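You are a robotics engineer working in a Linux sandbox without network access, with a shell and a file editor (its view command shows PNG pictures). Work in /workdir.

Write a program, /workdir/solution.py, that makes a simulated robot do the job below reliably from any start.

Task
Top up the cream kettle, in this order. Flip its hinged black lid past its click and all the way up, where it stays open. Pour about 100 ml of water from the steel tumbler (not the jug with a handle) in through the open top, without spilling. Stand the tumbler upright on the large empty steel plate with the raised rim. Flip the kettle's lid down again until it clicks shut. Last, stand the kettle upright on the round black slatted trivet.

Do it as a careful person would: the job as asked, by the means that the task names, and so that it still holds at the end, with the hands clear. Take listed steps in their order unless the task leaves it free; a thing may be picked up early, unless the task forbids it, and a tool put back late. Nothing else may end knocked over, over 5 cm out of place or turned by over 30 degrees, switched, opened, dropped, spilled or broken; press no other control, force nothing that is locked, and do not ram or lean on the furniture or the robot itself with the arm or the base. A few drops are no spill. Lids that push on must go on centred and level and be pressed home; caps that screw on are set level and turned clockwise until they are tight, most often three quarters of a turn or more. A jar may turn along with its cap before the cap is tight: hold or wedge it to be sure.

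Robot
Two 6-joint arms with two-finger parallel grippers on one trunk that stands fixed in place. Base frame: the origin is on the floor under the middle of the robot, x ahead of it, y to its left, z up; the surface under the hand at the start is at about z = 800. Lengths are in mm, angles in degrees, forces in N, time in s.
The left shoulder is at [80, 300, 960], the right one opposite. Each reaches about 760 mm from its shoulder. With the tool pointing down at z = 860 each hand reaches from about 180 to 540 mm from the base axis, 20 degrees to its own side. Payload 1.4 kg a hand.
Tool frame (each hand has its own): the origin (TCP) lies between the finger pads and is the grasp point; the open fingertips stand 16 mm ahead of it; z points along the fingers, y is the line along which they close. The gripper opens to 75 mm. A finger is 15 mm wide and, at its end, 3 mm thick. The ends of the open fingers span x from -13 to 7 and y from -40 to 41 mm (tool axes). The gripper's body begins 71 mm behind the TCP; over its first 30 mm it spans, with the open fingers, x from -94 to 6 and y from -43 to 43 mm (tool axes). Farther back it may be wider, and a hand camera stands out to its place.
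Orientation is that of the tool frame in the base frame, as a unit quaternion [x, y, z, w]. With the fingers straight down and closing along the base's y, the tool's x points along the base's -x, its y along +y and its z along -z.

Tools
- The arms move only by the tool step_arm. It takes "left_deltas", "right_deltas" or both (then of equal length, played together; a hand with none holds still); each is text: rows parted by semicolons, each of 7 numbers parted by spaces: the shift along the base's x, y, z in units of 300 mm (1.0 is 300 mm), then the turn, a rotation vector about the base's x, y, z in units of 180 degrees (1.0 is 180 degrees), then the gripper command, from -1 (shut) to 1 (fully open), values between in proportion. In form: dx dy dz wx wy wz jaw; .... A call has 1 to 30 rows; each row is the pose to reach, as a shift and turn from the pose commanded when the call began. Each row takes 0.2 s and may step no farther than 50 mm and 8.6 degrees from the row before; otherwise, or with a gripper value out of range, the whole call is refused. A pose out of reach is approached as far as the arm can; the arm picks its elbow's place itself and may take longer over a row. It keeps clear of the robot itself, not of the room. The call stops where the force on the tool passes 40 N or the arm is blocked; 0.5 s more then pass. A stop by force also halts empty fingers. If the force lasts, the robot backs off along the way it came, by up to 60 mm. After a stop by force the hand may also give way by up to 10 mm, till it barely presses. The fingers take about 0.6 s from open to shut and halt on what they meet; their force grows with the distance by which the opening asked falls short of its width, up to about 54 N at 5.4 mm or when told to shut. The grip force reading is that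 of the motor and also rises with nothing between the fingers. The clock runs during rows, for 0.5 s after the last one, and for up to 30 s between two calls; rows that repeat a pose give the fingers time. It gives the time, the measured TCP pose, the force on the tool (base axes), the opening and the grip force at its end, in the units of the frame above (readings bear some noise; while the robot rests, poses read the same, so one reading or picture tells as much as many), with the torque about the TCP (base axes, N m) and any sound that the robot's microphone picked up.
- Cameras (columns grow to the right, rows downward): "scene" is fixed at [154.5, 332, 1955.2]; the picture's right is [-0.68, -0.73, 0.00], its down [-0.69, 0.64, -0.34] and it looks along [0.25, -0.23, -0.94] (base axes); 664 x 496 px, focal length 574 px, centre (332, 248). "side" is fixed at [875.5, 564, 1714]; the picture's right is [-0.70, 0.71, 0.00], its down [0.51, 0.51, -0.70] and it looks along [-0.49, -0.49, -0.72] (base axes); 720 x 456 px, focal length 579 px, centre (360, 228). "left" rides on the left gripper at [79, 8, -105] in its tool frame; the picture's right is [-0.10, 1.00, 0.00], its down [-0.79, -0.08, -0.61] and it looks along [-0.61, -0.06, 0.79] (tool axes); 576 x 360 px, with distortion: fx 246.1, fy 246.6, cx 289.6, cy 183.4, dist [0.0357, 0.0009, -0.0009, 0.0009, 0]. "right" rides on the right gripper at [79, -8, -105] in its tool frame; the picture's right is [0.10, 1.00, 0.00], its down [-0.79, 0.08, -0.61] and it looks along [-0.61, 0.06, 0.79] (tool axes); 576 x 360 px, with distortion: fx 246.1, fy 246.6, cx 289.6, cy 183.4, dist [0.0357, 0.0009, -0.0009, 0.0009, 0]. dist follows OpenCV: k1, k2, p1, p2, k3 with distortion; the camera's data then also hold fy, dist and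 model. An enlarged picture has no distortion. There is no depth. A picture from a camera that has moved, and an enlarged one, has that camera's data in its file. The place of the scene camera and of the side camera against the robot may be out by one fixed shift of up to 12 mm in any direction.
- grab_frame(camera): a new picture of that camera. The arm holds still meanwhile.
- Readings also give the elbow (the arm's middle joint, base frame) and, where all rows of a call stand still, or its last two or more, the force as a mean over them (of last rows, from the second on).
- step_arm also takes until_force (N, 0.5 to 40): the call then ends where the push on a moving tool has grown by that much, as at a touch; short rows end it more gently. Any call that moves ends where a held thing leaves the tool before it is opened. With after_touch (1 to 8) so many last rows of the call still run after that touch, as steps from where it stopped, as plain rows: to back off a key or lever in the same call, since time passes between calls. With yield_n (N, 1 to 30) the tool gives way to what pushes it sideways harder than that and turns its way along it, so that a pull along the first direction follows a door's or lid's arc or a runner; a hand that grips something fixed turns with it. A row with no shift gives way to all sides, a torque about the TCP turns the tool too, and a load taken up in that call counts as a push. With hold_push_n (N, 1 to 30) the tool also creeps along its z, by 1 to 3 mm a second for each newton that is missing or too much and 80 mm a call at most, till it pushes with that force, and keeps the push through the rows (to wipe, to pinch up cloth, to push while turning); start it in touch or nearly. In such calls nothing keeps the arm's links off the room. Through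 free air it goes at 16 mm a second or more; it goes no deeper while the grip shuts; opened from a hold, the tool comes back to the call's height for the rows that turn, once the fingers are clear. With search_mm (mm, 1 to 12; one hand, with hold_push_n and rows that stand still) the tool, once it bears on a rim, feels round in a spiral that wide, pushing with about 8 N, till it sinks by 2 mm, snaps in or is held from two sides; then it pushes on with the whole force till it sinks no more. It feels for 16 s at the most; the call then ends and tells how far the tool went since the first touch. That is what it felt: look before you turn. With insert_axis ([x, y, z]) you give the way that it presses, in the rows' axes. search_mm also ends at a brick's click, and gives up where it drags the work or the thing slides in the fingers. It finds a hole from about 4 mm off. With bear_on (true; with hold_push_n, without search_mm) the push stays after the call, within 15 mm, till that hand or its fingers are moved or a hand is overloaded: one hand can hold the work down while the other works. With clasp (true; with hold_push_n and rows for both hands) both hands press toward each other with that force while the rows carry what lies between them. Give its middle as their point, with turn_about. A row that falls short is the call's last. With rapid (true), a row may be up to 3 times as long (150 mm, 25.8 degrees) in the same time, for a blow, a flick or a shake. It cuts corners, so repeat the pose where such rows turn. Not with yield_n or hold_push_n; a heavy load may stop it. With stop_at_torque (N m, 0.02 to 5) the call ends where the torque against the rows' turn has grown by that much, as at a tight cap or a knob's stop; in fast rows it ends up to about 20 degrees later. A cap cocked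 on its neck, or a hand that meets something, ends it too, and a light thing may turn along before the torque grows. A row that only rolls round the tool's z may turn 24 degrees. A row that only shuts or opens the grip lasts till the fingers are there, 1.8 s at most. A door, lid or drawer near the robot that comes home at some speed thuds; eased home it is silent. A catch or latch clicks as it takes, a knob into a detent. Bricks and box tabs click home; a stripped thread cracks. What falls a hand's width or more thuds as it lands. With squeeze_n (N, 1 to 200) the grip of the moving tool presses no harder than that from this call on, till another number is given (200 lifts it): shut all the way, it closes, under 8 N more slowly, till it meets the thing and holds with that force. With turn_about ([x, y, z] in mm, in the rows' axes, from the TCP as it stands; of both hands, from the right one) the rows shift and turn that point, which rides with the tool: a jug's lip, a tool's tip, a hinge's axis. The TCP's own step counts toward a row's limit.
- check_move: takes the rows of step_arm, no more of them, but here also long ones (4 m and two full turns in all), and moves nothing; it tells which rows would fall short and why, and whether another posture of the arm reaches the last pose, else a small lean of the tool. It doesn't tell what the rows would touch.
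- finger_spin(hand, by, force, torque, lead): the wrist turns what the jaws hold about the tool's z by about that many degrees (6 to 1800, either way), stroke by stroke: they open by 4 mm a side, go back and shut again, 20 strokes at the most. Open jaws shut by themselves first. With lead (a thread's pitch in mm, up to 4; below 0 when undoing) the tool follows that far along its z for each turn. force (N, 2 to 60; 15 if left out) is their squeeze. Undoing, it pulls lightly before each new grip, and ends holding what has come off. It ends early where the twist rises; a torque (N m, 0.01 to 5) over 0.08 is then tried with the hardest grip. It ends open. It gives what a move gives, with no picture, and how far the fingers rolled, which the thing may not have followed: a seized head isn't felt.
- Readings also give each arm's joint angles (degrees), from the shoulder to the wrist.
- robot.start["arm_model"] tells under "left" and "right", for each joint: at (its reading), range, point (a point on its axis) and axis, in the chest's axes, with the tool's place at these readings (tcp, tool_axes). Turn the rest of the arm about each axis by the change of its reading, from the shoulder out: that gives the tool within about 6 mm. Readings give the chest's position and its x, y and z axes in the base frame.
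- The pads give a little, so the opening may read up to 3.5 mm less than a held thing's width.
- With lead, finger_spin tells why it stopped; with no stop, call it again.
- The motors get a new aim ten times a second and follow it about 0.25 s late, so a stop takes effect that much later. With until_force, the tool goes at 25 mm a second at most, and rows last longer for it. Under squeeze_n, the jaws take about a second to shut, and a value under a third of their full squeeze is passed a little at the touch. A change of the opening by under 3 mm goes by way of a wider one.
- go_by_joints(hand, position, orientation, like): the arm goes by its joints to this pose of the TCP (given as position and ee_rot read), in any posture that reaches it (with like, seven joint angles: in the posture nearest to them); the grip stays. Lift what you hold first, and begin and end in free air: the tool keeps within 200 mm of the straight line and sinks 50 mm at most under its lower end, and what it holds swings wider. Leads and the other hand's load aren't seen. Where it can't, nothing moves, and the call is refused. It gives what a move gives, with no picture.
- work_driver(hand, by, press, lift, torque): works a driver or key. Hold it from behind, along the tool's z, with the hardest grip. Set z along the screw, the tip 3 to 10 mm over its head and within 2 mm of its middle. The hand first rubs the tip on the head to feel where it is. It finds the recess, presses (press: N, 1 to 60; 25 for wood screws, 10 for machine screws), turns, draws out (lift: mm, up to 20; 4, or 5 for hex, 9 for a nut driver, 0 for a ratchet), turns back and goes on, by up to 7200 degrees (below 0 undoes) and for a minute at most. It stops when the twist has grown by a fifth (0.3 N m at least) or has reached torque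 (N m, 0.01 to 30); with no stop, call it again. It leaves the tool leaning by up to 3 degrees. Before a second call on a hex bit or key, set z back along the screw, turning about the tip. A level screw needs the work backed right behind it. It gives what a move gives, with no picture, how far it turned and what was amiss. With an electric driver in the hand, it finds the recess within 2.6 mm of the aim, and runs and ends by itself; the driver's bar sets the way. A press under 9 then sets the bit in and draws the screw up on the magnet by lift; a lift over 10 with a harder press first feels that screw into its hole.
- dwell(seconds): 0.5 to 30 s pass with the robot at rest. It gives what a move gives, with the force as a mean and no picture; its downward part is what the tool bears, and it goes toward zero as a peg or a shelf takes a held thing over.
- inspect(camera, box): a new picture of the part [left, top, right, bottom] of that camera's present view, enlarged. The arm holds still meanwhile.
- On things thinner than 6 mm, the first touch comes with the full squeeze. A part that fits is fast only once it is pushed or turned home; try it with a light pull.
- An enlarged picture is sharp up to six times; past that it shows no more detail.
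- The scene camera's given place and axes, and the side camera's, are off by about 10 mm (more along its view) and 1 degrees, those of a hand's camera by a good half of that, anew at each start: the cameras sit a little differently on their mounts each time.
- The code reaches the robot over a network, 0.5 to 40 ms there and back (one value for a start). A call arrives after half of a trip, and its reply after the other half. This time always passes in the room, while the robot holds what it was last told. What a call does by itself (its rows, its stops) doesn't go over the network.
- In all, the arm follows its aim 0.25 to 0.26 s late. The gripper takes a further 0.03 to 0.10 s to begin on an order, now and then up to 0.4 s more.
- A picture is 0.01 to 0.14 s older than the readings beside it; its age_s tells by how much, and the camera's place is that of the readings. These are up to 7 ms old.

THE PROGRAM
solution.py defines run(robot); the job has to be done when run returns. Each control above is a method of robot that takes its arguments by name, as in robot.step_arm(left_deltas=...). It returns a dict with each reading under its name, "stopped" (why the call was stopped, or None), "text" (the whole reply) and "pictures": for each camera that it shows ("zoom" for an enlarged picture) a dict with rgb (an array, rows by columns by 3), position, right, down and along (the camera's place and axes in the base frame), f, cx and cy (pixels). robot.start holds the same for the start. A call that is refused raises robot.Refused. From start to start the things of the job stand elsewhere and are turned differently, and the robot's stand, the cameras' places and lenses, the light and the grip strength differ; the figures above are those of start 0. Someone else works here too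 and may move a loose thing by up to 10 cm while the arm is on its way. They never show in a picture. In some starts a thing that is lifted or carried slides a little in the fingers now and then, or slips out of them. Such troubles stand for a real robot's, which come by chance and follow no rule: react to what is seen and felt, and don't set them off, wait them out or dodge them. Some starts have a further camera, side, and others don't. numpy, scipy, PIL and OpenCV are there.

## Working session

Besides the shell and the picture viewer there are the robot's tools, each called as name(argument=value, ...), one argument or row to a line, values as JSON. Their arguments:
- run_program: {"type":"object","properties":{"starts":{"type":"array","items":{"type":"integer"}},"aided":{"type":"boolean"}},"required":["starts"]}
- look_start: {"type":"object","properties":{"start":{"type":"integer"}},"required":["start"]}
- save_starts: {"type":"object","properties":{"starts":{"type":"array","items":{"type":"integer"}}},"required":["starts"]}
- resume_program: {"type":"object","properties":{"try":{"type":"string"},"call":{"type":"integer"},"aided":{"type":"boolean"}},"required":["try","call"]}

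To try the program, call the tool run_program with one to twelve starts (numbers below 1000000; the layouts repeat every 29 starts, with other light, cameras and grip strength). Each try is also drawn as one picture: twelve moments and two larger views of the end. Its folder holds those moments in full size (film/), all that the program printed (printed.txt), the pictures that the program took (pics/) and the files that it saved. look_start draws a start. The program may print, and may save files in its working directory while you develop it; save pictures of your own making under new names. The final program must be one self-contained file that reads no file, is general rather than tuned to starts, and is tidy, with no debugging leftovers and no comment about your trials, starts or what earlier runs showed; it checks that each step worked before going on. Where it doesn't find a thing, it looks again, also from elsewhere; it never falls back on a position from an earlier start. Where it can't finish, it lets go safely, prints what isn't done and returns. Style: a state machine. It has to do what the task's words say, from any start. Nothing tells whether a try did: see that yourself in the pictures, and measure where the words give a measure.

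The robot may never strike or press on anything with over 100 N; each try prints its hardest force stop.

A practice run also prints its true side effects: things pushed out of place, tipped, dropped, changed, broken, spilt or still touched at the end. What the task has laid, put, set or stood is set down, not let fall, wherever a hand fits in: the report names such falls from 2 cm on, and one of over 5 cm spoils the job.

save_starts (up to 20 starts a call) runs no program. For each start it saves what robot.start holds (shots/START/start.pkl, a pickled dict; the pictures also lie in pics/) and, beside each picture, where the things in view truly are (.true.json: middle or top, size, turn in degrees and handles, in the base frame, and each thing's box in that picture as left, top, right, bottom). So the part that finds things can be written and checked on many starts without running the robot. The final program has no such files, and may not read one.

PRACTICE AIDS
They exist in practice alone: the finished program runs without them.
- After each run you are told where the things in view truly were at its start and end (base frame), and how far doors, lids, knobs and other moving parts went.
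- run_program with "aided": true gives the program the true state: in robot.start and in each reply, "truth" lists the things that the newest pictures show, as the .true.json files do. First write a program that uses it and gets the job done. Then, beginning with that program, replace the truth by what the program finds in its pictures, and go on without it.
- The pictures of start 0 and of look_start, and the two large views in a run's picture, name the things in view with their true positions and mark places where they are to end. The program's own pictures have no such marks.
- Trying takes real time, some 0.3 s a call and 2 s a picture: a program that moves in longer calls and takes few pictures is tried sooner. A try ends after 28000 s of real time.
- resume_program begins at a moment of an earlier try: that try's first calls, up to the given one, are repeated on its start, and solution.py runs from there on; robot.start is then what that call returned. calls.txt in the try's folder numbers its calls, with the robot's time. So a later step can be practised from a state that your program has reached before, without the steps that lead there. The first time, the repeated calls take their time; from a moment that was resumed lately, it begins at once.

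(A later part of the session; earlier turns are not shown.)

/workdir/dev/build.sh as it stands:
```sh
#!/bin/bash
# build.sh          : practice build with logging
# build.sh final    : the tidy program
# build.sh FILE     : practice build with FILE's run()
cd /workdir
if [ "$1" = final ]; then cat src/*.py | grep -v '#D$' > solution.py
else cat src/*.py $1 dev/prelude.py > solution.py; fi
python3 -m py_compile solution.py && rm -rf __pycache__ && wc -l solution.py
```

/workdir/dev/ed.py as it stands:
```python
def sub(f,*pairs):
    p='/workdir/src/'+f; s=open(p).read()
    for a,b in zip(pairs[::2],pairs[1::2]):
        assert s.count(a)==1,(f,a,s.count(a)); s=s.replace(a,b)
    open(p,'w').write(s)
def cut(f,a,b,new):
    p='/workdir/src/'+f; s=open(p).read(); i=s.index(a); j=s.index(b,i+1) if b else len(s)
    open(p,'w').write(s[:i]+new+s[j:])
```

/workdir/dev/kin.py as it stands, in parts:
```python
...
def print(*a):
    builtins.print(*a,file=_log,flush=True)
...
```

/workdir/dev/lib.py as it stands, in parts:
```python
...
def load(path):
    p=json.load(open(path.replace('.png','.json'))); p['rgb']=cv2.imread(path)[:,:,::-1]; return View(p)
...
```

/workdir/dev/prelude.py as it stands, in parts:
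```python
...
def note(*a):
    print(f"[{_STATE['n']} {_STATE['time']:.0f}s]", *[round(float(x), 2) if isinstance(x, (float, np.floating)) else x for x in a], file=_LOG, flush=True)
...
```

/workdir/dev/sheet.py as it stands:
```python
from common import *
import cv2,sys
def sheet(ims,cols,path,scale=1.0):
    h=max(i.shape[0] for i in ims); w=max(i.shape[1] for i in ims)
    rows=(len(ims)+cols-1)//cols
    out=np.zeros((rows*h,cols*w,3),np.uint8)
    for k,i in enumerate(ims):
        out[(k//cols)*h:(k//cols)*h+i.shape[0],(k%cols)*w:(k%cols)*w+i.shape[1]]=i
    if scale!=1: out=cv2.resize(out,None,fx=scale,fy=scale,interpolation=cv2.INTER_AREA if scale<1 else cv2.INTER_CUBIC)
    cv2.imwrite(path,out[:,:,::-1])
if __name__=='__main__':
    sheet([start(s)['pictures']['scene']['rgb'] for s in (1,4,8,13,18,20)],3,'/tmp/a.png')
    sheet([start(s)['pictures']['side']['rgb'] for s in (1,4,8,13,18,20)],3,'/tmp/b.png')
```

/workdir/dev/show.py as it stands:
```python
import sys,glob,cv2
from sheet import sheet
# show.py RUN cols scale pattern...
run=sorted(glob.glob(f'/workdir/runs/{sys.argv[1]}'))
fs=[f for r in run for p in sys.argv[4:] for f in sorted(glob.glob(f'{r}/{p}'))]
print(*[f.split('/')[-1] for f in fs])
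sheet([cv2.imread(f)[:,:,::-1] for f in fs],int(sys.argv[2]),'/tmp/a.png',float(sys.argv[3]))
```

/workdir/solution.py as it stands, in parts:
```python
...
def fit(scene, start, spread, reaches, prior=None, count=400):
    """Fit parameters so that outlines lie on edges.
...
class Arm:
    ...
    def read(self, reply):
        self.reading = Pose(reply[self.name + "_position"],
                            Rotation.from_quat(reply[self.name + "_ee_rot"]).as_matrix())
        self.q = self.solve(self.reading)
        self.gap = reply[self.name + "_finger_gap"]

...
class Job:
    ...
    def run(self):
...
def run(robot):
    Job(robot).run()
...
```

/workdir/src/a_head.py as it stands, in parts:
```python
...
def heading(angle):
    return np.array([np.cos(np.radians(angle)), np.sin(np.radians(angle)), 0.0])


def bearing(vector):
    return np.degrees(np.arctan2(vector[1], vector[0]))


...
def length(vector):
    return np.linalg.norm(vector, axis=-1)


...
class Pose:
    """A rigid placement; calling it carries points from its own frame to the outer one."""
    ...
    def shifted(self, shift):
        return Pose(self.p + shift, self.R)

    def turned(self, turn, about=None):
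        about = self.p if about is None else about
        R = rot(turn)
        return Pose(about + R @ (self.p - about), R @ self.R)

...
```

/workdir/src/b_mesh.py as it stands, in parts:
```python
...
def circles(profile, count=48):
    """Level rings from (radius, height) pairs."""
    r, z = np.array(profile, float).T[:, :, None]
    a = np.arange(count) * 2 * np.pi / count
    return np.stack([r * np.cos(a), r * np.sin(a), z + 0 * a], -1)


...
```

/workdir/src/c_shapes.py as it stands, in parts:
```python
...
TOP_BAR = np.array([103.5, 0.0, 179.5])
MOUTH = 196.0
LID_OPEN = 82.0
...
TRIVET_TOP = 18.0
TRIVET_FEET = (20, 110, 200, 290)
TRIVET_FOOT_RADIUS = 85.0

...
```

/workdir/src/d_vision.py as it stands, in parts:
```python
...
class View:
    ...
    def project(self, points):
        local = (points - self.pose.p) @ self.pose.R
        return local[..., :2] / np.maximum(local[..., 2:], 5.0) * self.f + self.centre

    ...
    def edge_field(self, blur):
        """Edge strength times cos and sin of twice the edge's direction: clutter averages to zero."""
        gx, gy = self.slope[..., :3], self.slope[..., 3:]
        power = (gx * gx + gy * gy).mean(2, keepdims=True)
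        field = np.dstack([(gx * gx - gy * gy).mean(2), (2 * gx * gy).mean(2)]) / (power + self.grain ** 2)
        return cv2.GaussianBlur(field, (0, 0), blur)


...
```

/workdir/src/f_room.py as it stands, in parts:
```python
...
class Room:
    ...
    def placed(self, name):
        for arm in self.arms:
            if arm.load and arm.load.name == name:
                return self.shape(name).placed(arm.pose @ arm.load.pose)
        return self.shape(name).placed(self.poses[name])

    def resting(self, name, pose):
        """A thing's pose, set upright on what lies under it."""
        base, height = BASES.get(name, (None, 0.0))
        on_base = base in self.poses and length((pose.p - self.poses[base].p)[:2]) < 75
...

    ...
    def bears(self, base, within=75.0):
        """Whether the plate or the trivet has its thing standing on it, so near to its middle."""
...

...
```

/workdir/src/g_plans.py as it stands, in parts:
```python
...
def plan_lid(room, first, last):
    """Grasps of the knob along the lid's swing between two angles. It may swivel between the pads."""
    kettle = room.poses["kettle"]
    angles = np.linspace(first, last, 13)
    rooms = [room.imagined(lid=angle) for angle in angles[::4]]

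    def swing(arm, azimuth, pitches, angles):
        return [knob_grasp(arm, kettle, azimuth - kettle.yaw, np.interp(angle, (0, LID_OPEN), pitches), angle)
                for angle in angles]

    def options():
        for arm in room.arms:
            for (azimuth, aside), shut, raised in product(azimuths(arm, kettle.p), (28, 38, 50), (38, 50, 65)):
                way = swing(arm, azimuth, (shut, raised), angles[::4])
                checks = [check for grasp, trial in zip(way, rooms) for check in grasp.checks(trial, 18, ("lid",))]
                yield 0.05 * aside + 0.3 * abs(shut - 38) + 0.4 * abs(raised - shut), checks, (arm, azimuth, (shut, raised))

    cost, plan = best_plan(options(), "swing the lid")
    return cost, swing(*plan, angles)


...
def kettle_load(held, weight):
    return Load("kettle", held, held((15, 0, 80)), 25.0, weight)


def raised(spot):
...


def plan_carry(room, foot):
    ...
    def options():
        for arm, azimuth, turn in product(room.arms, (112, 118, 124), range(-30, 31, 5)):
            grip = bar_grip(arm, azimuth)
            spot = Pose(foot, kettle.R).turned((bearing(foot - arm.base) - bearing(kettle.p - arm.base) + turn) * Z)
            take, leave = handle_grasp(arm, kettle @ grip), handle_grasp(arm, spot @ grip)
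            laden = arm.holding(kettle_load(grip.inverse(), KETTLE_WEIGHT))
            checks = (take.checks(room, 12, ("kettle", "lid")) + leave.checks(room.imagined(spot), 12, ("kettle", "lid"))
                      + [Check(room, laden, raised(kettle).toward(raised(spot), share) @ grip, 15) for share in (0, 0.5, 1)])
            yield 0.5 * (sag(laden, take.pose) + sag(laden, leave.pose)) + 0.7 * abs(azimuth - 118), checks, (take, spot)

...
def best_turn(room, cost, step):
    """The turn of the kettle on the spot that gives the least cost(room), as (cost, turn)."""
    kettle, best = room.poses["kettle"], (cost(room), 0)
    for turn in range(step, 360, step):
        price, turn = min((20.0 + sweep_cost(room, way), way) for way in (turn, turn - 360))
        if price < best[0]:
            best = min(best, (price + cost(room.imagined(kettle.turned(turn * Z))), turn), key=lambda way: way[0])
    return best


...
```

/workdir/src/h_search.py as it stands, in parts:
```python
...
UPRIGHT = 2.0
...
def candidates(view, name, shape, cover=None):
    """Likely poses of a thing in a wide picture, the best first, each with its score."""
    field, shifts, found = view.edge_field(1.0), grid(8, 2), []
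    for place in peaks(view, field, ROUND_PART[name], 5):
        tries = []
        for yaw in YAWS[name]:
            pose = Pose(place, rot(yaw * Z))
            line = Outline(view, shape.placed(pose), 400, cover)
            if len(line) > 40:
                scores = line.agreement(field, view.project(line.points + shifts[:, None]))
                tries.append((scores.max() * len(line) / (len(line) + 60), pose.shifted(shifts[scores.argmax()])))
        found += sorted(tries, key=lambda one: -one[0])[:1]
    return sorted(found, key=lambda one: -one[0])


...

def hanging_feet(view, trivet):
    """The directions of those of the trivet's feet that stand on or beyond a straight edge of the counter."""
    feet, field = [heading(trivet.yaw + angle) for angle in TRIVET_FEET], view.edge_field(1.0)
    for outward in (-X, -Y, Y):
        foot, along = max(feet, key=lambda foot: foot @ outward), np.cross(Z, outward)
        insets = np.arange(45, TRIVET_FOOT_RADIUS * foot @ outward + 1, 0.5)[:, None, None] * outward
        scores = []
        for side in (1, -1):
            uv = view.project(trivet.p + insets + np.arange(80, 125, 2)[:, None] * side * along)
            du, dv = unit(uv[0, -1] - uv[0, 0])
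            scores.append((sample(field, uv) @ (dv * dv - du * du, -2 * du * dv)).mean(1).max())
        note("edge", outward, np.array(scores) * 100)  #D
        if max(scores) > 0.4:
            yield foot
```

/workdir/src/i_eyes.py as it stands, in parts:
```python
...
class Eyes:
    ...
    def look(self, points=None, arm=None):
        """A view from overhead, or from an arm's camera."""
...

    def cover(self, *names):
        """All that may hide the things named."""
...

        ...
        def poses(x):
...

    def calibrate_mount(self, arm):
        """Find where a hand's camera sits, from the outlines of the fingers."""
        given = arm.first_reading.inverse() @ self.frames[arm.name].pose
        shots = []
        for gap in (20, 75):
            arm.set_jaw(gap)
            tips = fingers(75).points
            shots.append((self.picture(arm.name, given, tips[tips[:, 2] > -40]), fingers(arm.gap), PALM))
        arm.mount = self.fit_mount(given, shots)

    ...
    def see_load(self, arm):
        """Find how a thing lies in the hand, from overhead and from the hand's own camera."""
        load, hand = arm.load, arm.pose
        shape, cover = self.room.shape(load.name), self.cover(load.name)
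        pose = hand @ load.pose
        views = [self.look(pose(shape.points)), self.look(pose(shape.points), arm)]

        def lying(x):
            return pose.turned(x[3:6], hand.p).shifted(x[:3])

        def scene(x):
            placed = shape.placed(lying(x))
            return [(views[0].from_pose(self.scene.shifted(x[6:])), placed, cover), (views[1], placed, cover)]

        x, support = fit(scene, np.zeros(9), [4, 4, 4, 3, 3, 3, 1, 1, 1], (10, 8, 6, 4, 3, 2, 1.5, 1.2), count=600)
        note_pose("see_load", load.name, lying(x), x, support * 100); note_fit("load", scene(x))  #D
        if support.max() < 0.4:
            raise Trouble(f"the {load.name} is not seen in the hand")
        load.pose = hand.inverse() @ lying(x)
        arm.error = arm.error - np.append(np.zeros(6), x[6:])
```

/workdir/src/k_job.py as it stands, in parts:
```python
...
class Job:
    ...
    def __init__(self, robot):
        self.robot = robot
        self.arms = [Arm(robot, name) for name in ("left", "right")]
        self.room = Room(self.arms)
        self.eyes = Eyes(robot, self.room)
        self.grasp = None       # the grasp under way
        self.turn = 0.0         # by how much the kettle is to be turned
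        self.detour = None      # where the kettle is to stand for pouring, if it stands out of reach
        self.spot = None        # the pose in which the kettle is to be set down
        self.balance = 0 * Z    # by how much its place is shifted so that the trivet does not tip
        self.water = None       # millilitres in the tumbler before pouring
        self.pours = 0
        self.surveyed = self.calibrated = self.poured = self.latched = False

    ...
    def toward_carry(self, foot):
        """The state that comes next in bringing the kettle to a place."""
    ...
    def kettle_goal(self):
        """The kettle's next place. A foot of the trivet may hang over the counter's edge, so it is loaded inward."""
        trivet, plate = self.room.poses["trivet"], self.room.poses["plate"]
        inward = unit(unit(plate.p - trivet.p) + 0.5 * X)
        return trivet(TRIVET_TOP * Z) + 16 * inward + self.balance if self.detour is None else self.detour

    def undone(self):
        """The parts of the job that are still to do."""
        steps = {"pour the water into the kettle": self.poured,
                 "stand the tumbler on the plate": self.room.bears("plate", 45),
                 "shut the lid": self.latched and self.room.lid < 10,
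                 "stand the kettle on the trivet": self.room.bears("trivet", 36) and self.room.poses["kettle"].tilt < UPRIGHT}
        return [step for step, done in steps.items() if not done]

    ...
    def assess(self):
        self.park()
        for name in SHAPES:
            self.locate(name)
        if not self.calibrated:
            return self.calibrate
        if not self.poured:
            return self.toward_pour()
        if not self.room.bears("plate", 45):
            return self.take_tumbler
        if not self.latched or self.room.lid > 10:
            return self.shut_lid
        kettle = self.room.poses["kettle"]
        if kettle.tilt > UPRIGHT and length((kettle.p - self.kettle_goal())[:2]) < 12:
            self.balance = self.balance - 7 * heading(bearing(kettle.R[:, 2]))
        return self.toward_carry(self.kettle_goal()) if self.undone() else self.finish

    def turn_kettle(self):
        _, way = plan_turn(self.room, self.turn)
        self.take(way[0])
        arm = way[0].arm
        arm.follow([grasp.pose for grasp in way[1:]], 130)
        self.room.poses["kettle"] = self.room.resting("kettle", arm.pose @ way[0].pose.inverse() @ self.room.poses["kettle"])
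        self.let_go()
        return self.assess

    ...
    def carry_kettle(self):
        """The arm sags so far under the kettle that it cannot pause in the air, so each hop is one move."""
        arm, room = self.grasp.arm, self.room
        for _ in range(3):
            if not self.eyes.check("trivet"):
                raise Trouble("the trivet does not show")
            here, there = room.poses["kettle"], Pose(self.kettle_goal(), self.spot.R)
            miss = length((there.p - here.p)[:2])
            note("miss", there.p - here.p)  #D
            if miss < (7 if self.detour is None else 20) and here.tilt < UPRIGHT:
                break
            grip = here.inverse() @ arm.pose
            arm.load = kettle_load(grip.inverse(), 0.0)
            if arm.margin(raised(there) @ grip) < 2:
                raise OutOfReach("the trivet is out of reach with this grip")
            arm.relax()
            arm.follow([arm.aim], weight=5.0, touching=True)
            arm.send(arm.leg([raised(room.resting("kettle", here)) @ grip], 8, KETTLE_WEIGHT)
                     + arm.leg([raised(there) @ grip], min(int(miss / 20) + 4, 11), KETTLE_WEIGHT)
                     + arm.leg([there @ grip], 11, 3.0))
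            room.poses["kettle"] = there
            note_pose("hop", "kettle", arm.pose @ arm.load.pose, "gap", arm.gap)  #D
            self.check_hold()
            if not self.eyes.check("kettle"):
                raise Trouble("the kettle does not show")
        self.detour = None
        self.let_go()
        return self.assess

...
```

View /tmp/a.png

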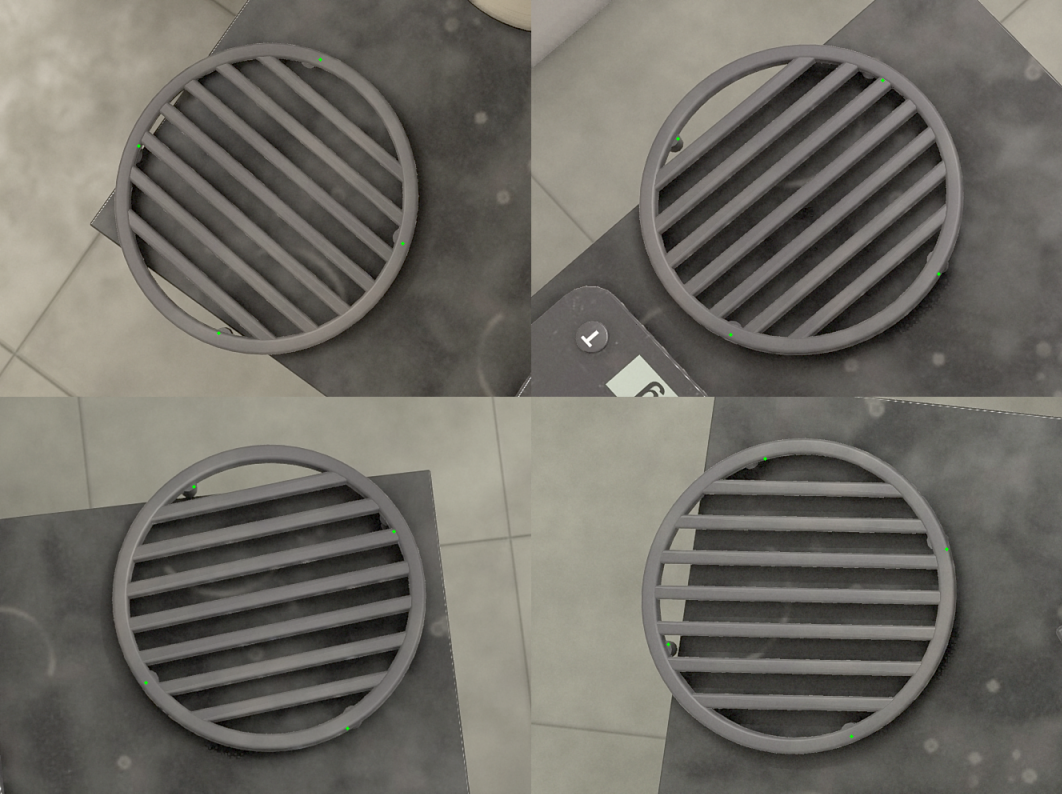

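```bash
cd /workdir/dev; cat > /tmp/p.py <<'E'
from ed import *
sub('h_search.py','def hanging_feet(view, trivet):','def hanging_feet(view, trivet, cover):',
'''view.edge_field(1.0)
    for outward''','''view.edge_field(1.0)
    hidden = cv2.convexHull(view.project(cover.points).astype(np.int32))
    for thickness in (cv2.FILLED, 15):
        cv2.drawContours(field, [hidden], 0, (0, 0), thickness)
    for outward''','foot @ outward + 1,','foot @ outward + 2,','if max(scores) > 0.4:','if max(scores) > 0.35:')
sub('c_shapes.py','(20, 110, 200, 290)','(22.5, 112.5, 202.5, 292.5)','RADIUS = 85.0','RADIUS = 83.0','MOUTH = 196.0','CENTRE_OF_MASS = np.array([19.0, 0.0, 80.0])\nMOUTH = 196.0')
sub('g_plans.py','held((15, 0, 80))','held(CENTRE_OF_MASS)',
'''    kettle = room.poses["kettle"]

    def sag''','''    kettle = room.poses["kettle"]
    upright = room.resting("kettle", kettle)

    def sag''','Pose(foot, kettle.R).turned(','Pose(foot, upright.R).turned(','raised(kettle).toward','raised(upright).toward',
'''    kettle, best = room.poses["kettle"], (cost(room), 0)
''','''    kettle, best = room.poses["kettle"], (cost(room), 0)
    if kettle.tilt > UPRIGHT and best[0] < np.inf:
        return best
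''')
sub('i_eyes.py','''    def calibrate_mount(''','''    def weak_side(self):
        """The sum of the directions in which the trivet lacks a foot on the counter."""
        pose = self.room.poses["trivet"]
        view = self.look(pose(circles([(125, 0)])[0]))
        return sum(hanging_feet(view, pose, self.room.placed("kettle")), 0 * Z)

    def calibrate_mount(''')
sub('k_job.py','        self.balance = 0 * Z    # by how much its place is shifted so that the trivet does not tip\n',
 '        self.weak_side = 0 * Z  # toward where the trivet would tip\n','bears("trivet", 36)','bears("trivet", 45)')
cut('k_job.py','''        """The kettle's next place.''','    def undone','''        return self.room.poses["trivet"](TRIVET_TOP * Z) if self.detour is None else self.detour

    def balanced(self, spot):
        """A place on the trivet, shifted so that the kettle's weight rests on feet that stand on the counter."""
        handle = spot.R[:, 0]
        return spot.shifted(-9 * self.weak_side - CENTRE_OF_MASS[0] * np.clip(self.weak_side @ handle, 0.3, 1) * handle)

''')
cut('k_job.py','''        kettle = self.room.poses["kettle"]
        if kettle.tilt''','    def turn_kettle','''        if not self.undone():
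            return self.finish
        kettle = self.room.poses["kettle"]
        if not self.room.bears("trivet"):
            self.weak_side = self.eyes.weak_side()
        elif kettle.tilt > UPRIGHT and length((kettle.p - self.balanced(Pose(self.kettle_goal(), kettle.R)).p)[:2]) < 9:
            self.weak_side = self.weak_side + heading(bearing(kettle.R[:, 2]))
        note("weak side", self.weak_side)  #D
        return self.toward_carry(self.kettle_goal())

''')
sub('k_job.py','''            miss = length((there''','''            there = self.balanced(there) if self.detour is None else there
            miss = length((there''','miss < (7 if','miss < (6 if')
E
./py /tmp/p.py; ./build.sh; awk '/===== take_tumbler/{f=1} f' ../runs/026_start9/log.txt | sed -E 's/ +/ /g; s/^\[([0-9]+) [0-9]+s\]/\1/' | cut -c1-170 | sed -n 10,34p; ./lg 026_start9 "see_load|set down|tilted|let go tumb"
```

```text
1909 solution.py
97 mv l [583.4 198. 898.9] e [-0.3 0.2 0.4] [-0. 0. -0.1] F [0.9 0.5 1.9] gap 35.8 w 
98 mv l [585. 196.9 885.4] e [-0.6 -0.1 -0.6] [-0.1 -0. -0.2] F [-0.7 0.5 1. ] gap 35.8 w 
98 at tumbler [574.1 165.4 800. 0.7 0. ] TRUE [574. 166. 800. -24. 0.]
99 mv l [585.7 195.4 887.4] e [ 0.2 -1.6 1.4] [-0.7 -0.3 -0.4] F [-0.4 0.4 1.6] gap 10.3 w 
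99 gripped tumbler [574.1 165.4 800. 0.7 0. ] TRUE [578. 166. 799. -21. 1.]
100 mv l [592.4 196.9 942.9] e [ 6.8 -0.1 11.9] [-0.2 -2.7 0.3] F [-1.6 1.1 -1.9] gap 0.0 w 2.44
100 TROUBLE the tumbler is not between the fingers
100 ===== recover
101 mv l [592.3 197.5 942.3] e [ 6.8 0.5 11.3] [-0.1 -2.7 0.4] F [ 0.1 -1. 0.8] gap 0.0 w 2.44 !! {'stopped': 'stopped in row 1 (left hand): the held thing left the tool;
101 TROUBLE the left arm was stopped: stopped in row 1 (left hand): the held thing left the tool; the commanded pose is now the measured one
101 ===== recover
102 mv l [592.3 197.5 942.4] e [ 0. -0. 0.1] [0. 0. 0.] F [ 0.1 1. -0.8] gap 0.0 w 2.44
103 mv l [592.3 197.5 942.4] e [ 0. -0. 0.1] [0. 0. 0.] F [ 0.2 0.1 -0.3] gap 36.0 w 
104 mv l [587.9 198.8 956.7] e [-0.5 0.1 -5.5] [0.1 0.9 0.1] F [-0.3 -0.1 -1.5] gap 36.0 w 
105 mv l [583.5 200.2 993.5] e [ 0.9 -0.5 1.5] [-0. -0.4 -0. ] F [ 1.5 0.5 -2.1] gap 36.0 w 
105 let go tumbler [574.1 165.4 800. 0.7 0. ] TRUE [588. 192. 800. 2. 0.]
105 ===== assess
106 mv l [ 244.8 299.2 1084. ] e [-0.2 -0.8 4. ] [-0.1 -0.4 -0.4] F [ 0.4 -0.8 -1.6] gap 36.0 w 
107 measure kettle [505.4 -46.4 800. -78. 0. ] lid 82.0 sup 0.85 share 1.0 TRUE [506.1 -46.5 800. -78. 0. 82. ]
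108 measure tumbler [588.1 191.6 800. 0.5 0. ] lid 82.0 sup 0.93 share 1.0 TRUE [588. 192. 800. 2. 0.]
109 measure plate [514.1 405.3 800. -1.5 0. ] lid 82.0 sup 0.89 share 0.95 TRUE [514. 406. 800. -2. 0.]
110 measure trivet [ 461.7 -269.2 800. 2.7 0. ] lid 82.0 sup 0.83 share 0.74 TRUE [ 462. -269. 800. -177. 0.]
110 ===== take_tumbler
111 levels [(65.0, 0.94), (27.0, 0.46), (8.5, 0.19), (58.5, 0.18)]
111 water 65.0 0.94 163.75
## 026_start9
[105 186s] let go tumbler [574.1 165.4 800. 0.7 0. ] TRUE [588. 192. 800. 2. 0.]
[122 205s] see_load tumbler [596.3 198.3 834.3 -11. 4.7] [ 3. 1.7 1.1 2.1 -5.2 0.7 0.1 1.4 -0. ] [85.5 85.1] TRUE [593. 195. 829. 8. 5.]
[126 209s] see_load tumbler [ 581.2 10.1 1039.3 -39.3 26.3] [ 1.4 -1.3 -1.6 -1.6 -0.1 -0. 0.6 -1.4 0.3] [77. 75.3] TRUE [ 561. 2. 1015. -20. 26.]
[129 218s] tilted tumbler [ 596.8 30.4 1031.8 -47.4 67. ] 32.87 67.11 TRUE [563. 4. 978. -41. 67.]
[134 225s] see_load tumbler [508.9 403. 844.9 12.7 4.7] [ 0.2 -3.7 -2.6 1. 4.5 0. 0.3 1. 0.2] [84.4 49.5] TRUE [524. 399. 844. 35. 7.]
[138 232s] set down tumbler [515.4 405.3 800.1 13.1 0.4] TRUE [527. 403. 797. 36. 12.]
[142 236s] let go tumbler [515.4 405.3 805. 13.1 0. ] TRUE [536. 411. 804. 60. 0.]
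```

```bash
cd /workdir/dev; ./py show.py '026_start9' 2 0.9 f134_load* f126_load1* ; grep -E "^\[1(19|2[0-9]|3[0-9]|40) .*mv" ../runs/026_start9/log.txt | sed -E 's/ +/ /g; s/^\[([0-9]+) [0-9]+s\]/\1/' | cut -c1-120; grep -h -B1 "gripped tumbler" ../runs/02[346]*/log.txt | grep -o "gap [0-9.]*" | tr '\n' ' '; ./lg 026 "set down" | grep -v "##"
```

```text
f134_load0.png f134_load1.png f126_load1.png
119 mv l [597. 222.2 885.9] e [-0.7 -1.5 -0.1] [-0.4 -0. -0.1] F [-2.3 -0.8 1. ] gap 11.5 w 
120 mv l [596.5 224.8 923.1] e [-1.3 1. -7.9] [ 0.5 1.3 -0. ] F [ 2.8 0.9 -4.2] gap 9.5 w 2.44
123 mv l [ 563.6 14.1 1132.1] e [0.3 1.3 7.3] [-0.9 -0.9 -0.1] F [-5.1 4.2 -6.9] gap 8.5 w 2.44
127 mv l [ 562. 10.4 1112.3] e [ 2.4 -1.9 -7.3] [0.6 0.7 0.1] F [ 4.4 -1.2 0. ] gap 8.5 w 2.44
128 mv l [ 535.9 -4.6 1094.8] e [-1.2 0.2 -3.7] [ 0.8 0.7 -0.5] F [ 5. -4.3 0.2] gap 8.5 w 1.44
130 mv l [ 559.4 14.2 1139.3] e [-2.5 0.1 12.8] [-0.6 -1.5 1. ] F [-7.3 3.6 -6.9] gap 8.3 w 1.44
131 mv l [507.7 436.3 937.2] e [ 2.1 0. -1.7] [-0.1 0.2 -0.5] F [-3.1 -2.1 -1.2] gap 7.9 w 1.44
135 mv l [505.9 440.6 916.7] e [ 0.8 0.7 -0. ] [-0.1 -0.1 0.1] F [-0.3 -1.3 0.6] gap 7.9 w 1.44
136 mv l [504.2 439.5 900.5] e [-0.9 -0.5 0.2] [-0.2 0.1 -0. ] F [-0.6 -0.5 0.6] gap 7.9 w 1.44
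137 mv l [503.2 438.8 891.9] e [-1.9 -1.1 -0.4] [-0.1 0.4 0.1] F [-1.4 0.8 3. ] gap 7.9 w 0.0
138 mv l [505.8 440. 891.4] e [ 0.7 -0. 4. ] [ 0. -0.4 0. ] F [-0.9 0.4 2.7] gap 7.9 w 0.0
139 mv l [506.1 439.5 892.2] e [ 0.9 -0.5 4.8] [-0. -0.4 -0.1] F [ 0. -0.1 -0.5] gap 7.9 w 0.0
140 mv l [506.2 439.3 892.2] e [ 0.3 -0.7 0.8] [ 0.1 -0.1 -0.1] F [-0.1 0. -0.8] gap 36.0 w 
gap 9.2 gap 11.4 gap 9.7 gap 11.1 gap 10.5 gap 11.2 gap 11.2 gap 10.4 gap 10.8 gap 10.9 gap 10.6 gap 10.8 gap 10.8 gap 10.3 gap 11.5 [98 168s] set down tumbler [542.9 334.7 802.5 3.9 0.1] TRUE [544. 336. 804. 57. 0.]
[116 214s] set down tumbler [579.9 349.8 802.2 5.2 0.3] TRUE [584. 346. 801. -91. 6.]
[100 174s] set down tumbler [482.2 340.2 801.9 5.3 0.3] TRUE [ 487. 337. 801. -160. 5.]
[98 174s] set down tumbler [547.1 422.7 803.5 13.7 0.4] TRUE [548. 421. 804. 124. 1.]
[134 236s] set down tumbler [466.9 323.4 801.9 3.3 0.2] TRUE [467. 324. 804. -69. 0.]
[138 232s] set down tumbler [515.4 405.3 800.1 13.1 0.4] TRUE [527. 403. 797. 36. 12.]
```

View /tmp/a.png

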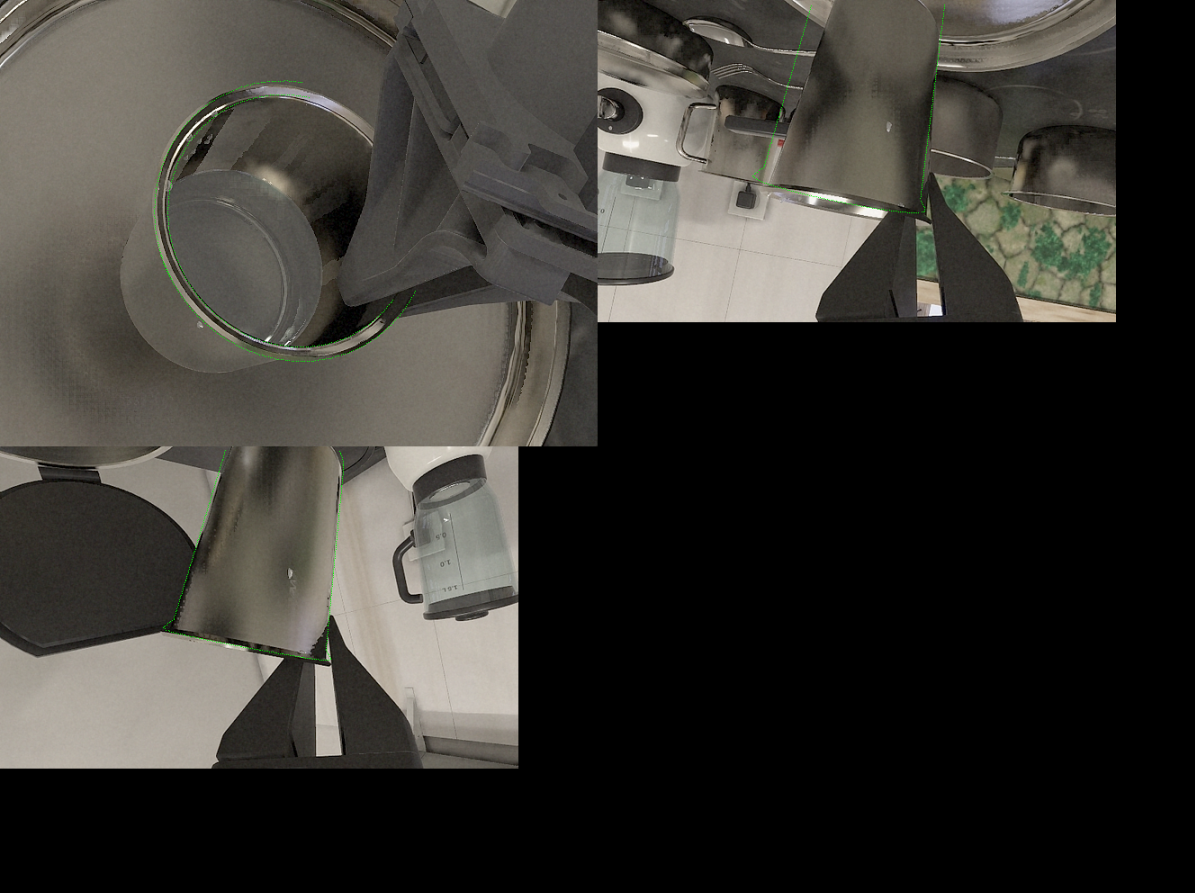

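```bash
cd /workdir/dev; cat > /tmp/p.py <<'E'
from ed import *
sub('i_eyes.py','''        x, support = fit(scene, np.zeros(9), [4, 4, 4, 3, 3, 3, 1, 1, 1], (10, 8, 6, 4, 3, 2, 1.5, 1.2), count=600)
''','''        def attempt(swivel):
            x, support = fit(scene, [0, 0, 0, *swivel * hand.R[:, 1], 0, 0, 0], [4, 4, 4, 2, 2, 2, 1, 1, 1],
                             (8, 6, 4, 3, 2, 1.5, 1.2), count=600)
            note("swivel", swivel, x[3:6], support * 100) if "V" in __import__("os").environ else None  #D
            return support[0] + 2 * support[1] - 0.003 * length(x[3:6]), x, support

        _, x, support = max(map(attempt, (0, 7, -7, 15, -15, 24, -24)), key=lambda result: result[0])
''')
E
./py /tmp/p.py; cat > again.py <<'E'
# again.py RUN [last call]: feed a run's recorded replies to the present practice build; log in /tmp/again/RUN/log.txt
import sys,os,glob,json,cv2,pickle
d='/workdir/runs/'+sys.argv[1]; last=int(sys.argv[2]) if len(sys.argv)>2 else 10**6
out='/tmp/again/'+sys.argv[1]; os.makedirs(out,exist_ok=True); os.chdir(out); os.system('rm -f *')
recs=[]; f=open(d+'/replies.pkl','rb')
while True:
    try: recs.append(pickle.load(f))
    except EOFError: break
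def pic(p):
    j=json.load(open(p[:-3]+'json')); j['rgb']=cv2.imread(p)[:,:,::-1]; return j
pics=[p for p in sorted(glob.glob(d+'/pics/*.png')) if '/000_' not in p]
class Robot:
    class Refused(Exception): pass
    start={**recs[0][3],'pictures':{p.split('_')[-1][:-4]:pic(p) for p in glob.glob(d+'/pics/000_*.png')}}; n=0
    def __getattr__(s,name):
        def call(**kw):
            Robot.n+=1
            if Robot.n>=min(len(recs),last+1) or recs[Robot.n][1]!=name: print('ends at',Robot.n,name); sys.exit()
            r=dict(recs[Robot.n][3])
            if name in('inspect','grab_frame'): r['pictures']={'zoom' if name=='inspect' else kw['camera']:pic(pics.pop(0))}
            return r
        return call
exec(compile(open('/workdir/solution.py').read(),'solution.py','exec')); run(Robot())
E
./build.sh; (V=1 ./py again.py 026_start9 135 & V=1 ./py again.py 026_start17 113; wait); grep -hE "swivel|see_load" /tmp/again/*/log.txt | sed -E 's/ +/ /g; s/^\[([0-9]+) [0-9]+s\]/\1/' | cut -c1-170
```

```text
1915 solution.py
take_tumbler: the tumbler is not between the fingers
recover: the left arm was stopped: stopped in row 1 (left hand): the held thing left the tool; the commanded pose is now the measured one
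ends at 136 step_arm
ends at 114 step_arm
101 swivel 0 [ 0.1 -1.8 -0.1] [90.5 86.9]
101 swivel 7 [ 0.4 -1. -1.7] [90.1 87.7]
101 swivel -7 [-0.8 -2.2 1.4] [90.7 89.8]
101 swivel 15 [ 2.9 13.6 -3.1] [94.7 62.6]
101 swivel -15 [-3.1 -8.5 3.1] [71.9 78.7]
101 swivel 24 [ 5.7 19. -5.2] [95.3 56. ]
101 swivel -24 [ -7.1 -22. 5.3] [56.9 36.5]
101 see_load tumbler [499.9 177.6 839.6 -14.7 1.6] [ 0. 3.1 1.5 -0.8 -2.2 1.4 0.8 0. -0.3] [90.7 89.8] TRUE [ 497. 179. 838. -113. 1.]
105 swivel 0 [0.9 0. 0.4] [84. 89.3]
105 swivel 7 [ 1.6 0.5 -0.9] [84.2 89. ]
105 swivel -7 [ 0.1 -0.6 1.7] [85.7 90.9]
105 swivel 15 [ 2.4 1.1 -2.2] [86.2 87.8]
105 swivel -15 [-8.2 -9.4 -2.2] [41.2 62.3]
105 swivel 24 [13.4 18.6 4.3] [52. 38.6]
105 swivel -24 [-13.2 -15.7 -4.2] [25.1 44.3]
105 see_load tumbler [ 594.6 28.4 1040.2 -34.6 27.1] [-0.7 0.5 -0.1 0.1 -0.6 1.7 0.1 0.3 -0.1] [85.7 90.9] TRUE [ 576. 15. 1018. -132. 27.]
113 swivel 0 [ 3. -2. 0.7] [91.3 56.8]
113 swivel 7 [ 0.4 5. -1.3] [94.2 55.6]
113 swivel -7 [-0.4 -6.6 1.9] [91.1 70.1]
113 swivel 15 [ 0.7 8.2 -3.3] [94.4 49.3]
113 swivel -15 [-0.2 -7.5 3.6] [89.6 74.4]
113 swivel 24 [-2.3 19.4 -5.3] [76.5 47.7]
113 swivel -24 [ 0.1 -11. 5.4] [76. 71.7]
113 see_load tumbler [593.2 348.1 849.6 11.8 7.5] [-0.1 -1.1 -0.2 -0.2 -7.5 3.6 -0.1 2. 0.3] [89.6 74.4] TRUE [586. 346. 845. -91. 7.]
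122 swivel 0 [ 2.6 -1.1 0.4] [86.8 67.8]
122 swivel 7 [ 3.3 1.7 -1.3] [92.8 64.9]
122 swivel -7 [ 1.5 -6.3 1.6] [88. 87.3]
122 swivel 15 [ 5.8 10.8 -3.3] [93.4 52.7]
122 swivel -15 [ -2.4 -10. 3.9] [78.9 73.3]
122 swivel 24 [ 7. 20.8 -5.5] [85.4 42.2]
122 swivel -24 [ -0.9 -12.3 5.8] [59.5 74.8]
122 see_load tumbler [597.3 197.6 835. -10.1 5.4] [ 1.9 2.1 1.5 1.5 -6.3 1.6 -0.8 1.6 0. ] [88. 87.3] TRUE [593. 195. 829. 8. 5.]
126 swivel 0 [-0.9 0.4 0.7] [77.7 68.5]
126 swivel 7 [ 0.2 1.1 -1. ] [78.2 66.2]
126 swivel -7 [-3.8 -2.9 0. ] [52.9 86. ]
126 swivel 15 [ 2.8 3.1 -1.7] [60.7 71. ]
126 swivel -15 [-5.8 -3.9 0.7] [63.1 81.2]
126 swivel 24 [12.9 18.5 3.5] [39.3 38. ]
126 swivel -24 [-14. -13.6 -3.2] [41.6 41.9]
126 see_load tumbler [ 586.1 4.2 1041.7 -37.9 28.1] [-1.1 0.6 -1.6 -5.8 -3.9 0.7 -0.6 0.1 0. ] [63.1 81.2] TRUE [ 561. 2. 1015. -20. 26.]
134 swivel 0 [0.2 0.5 0.6] [73.5 56.1]
134 swivel 7 [-0.2 10.8 -1.9] [83.7 52.2]
134 swivel -7 [-0.8 -2.3 1.7] [75.7 67.2]
134 swivel 15 [-1.7 13.3 -3.8] [85.1 52.5]
134 swivel -15 [-0.7 -3.7 3.3] [68. 68.3]
134 swivel 24 [-4.2 21.7 -5.6] [85.4 49. ]
134 swivel -24 [ 3.5 -18.3 5.9] [51.4 31.1]
134 see_load tumbler [530.1 402.9 852.3 18.7 8.1] [ 1. -0.3 0.6 -0.8 -2.3 1.7 -0.8 3.9 0.7] [75.7 67.2] TRUE [524. 399. 844. 35. 7.]
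```

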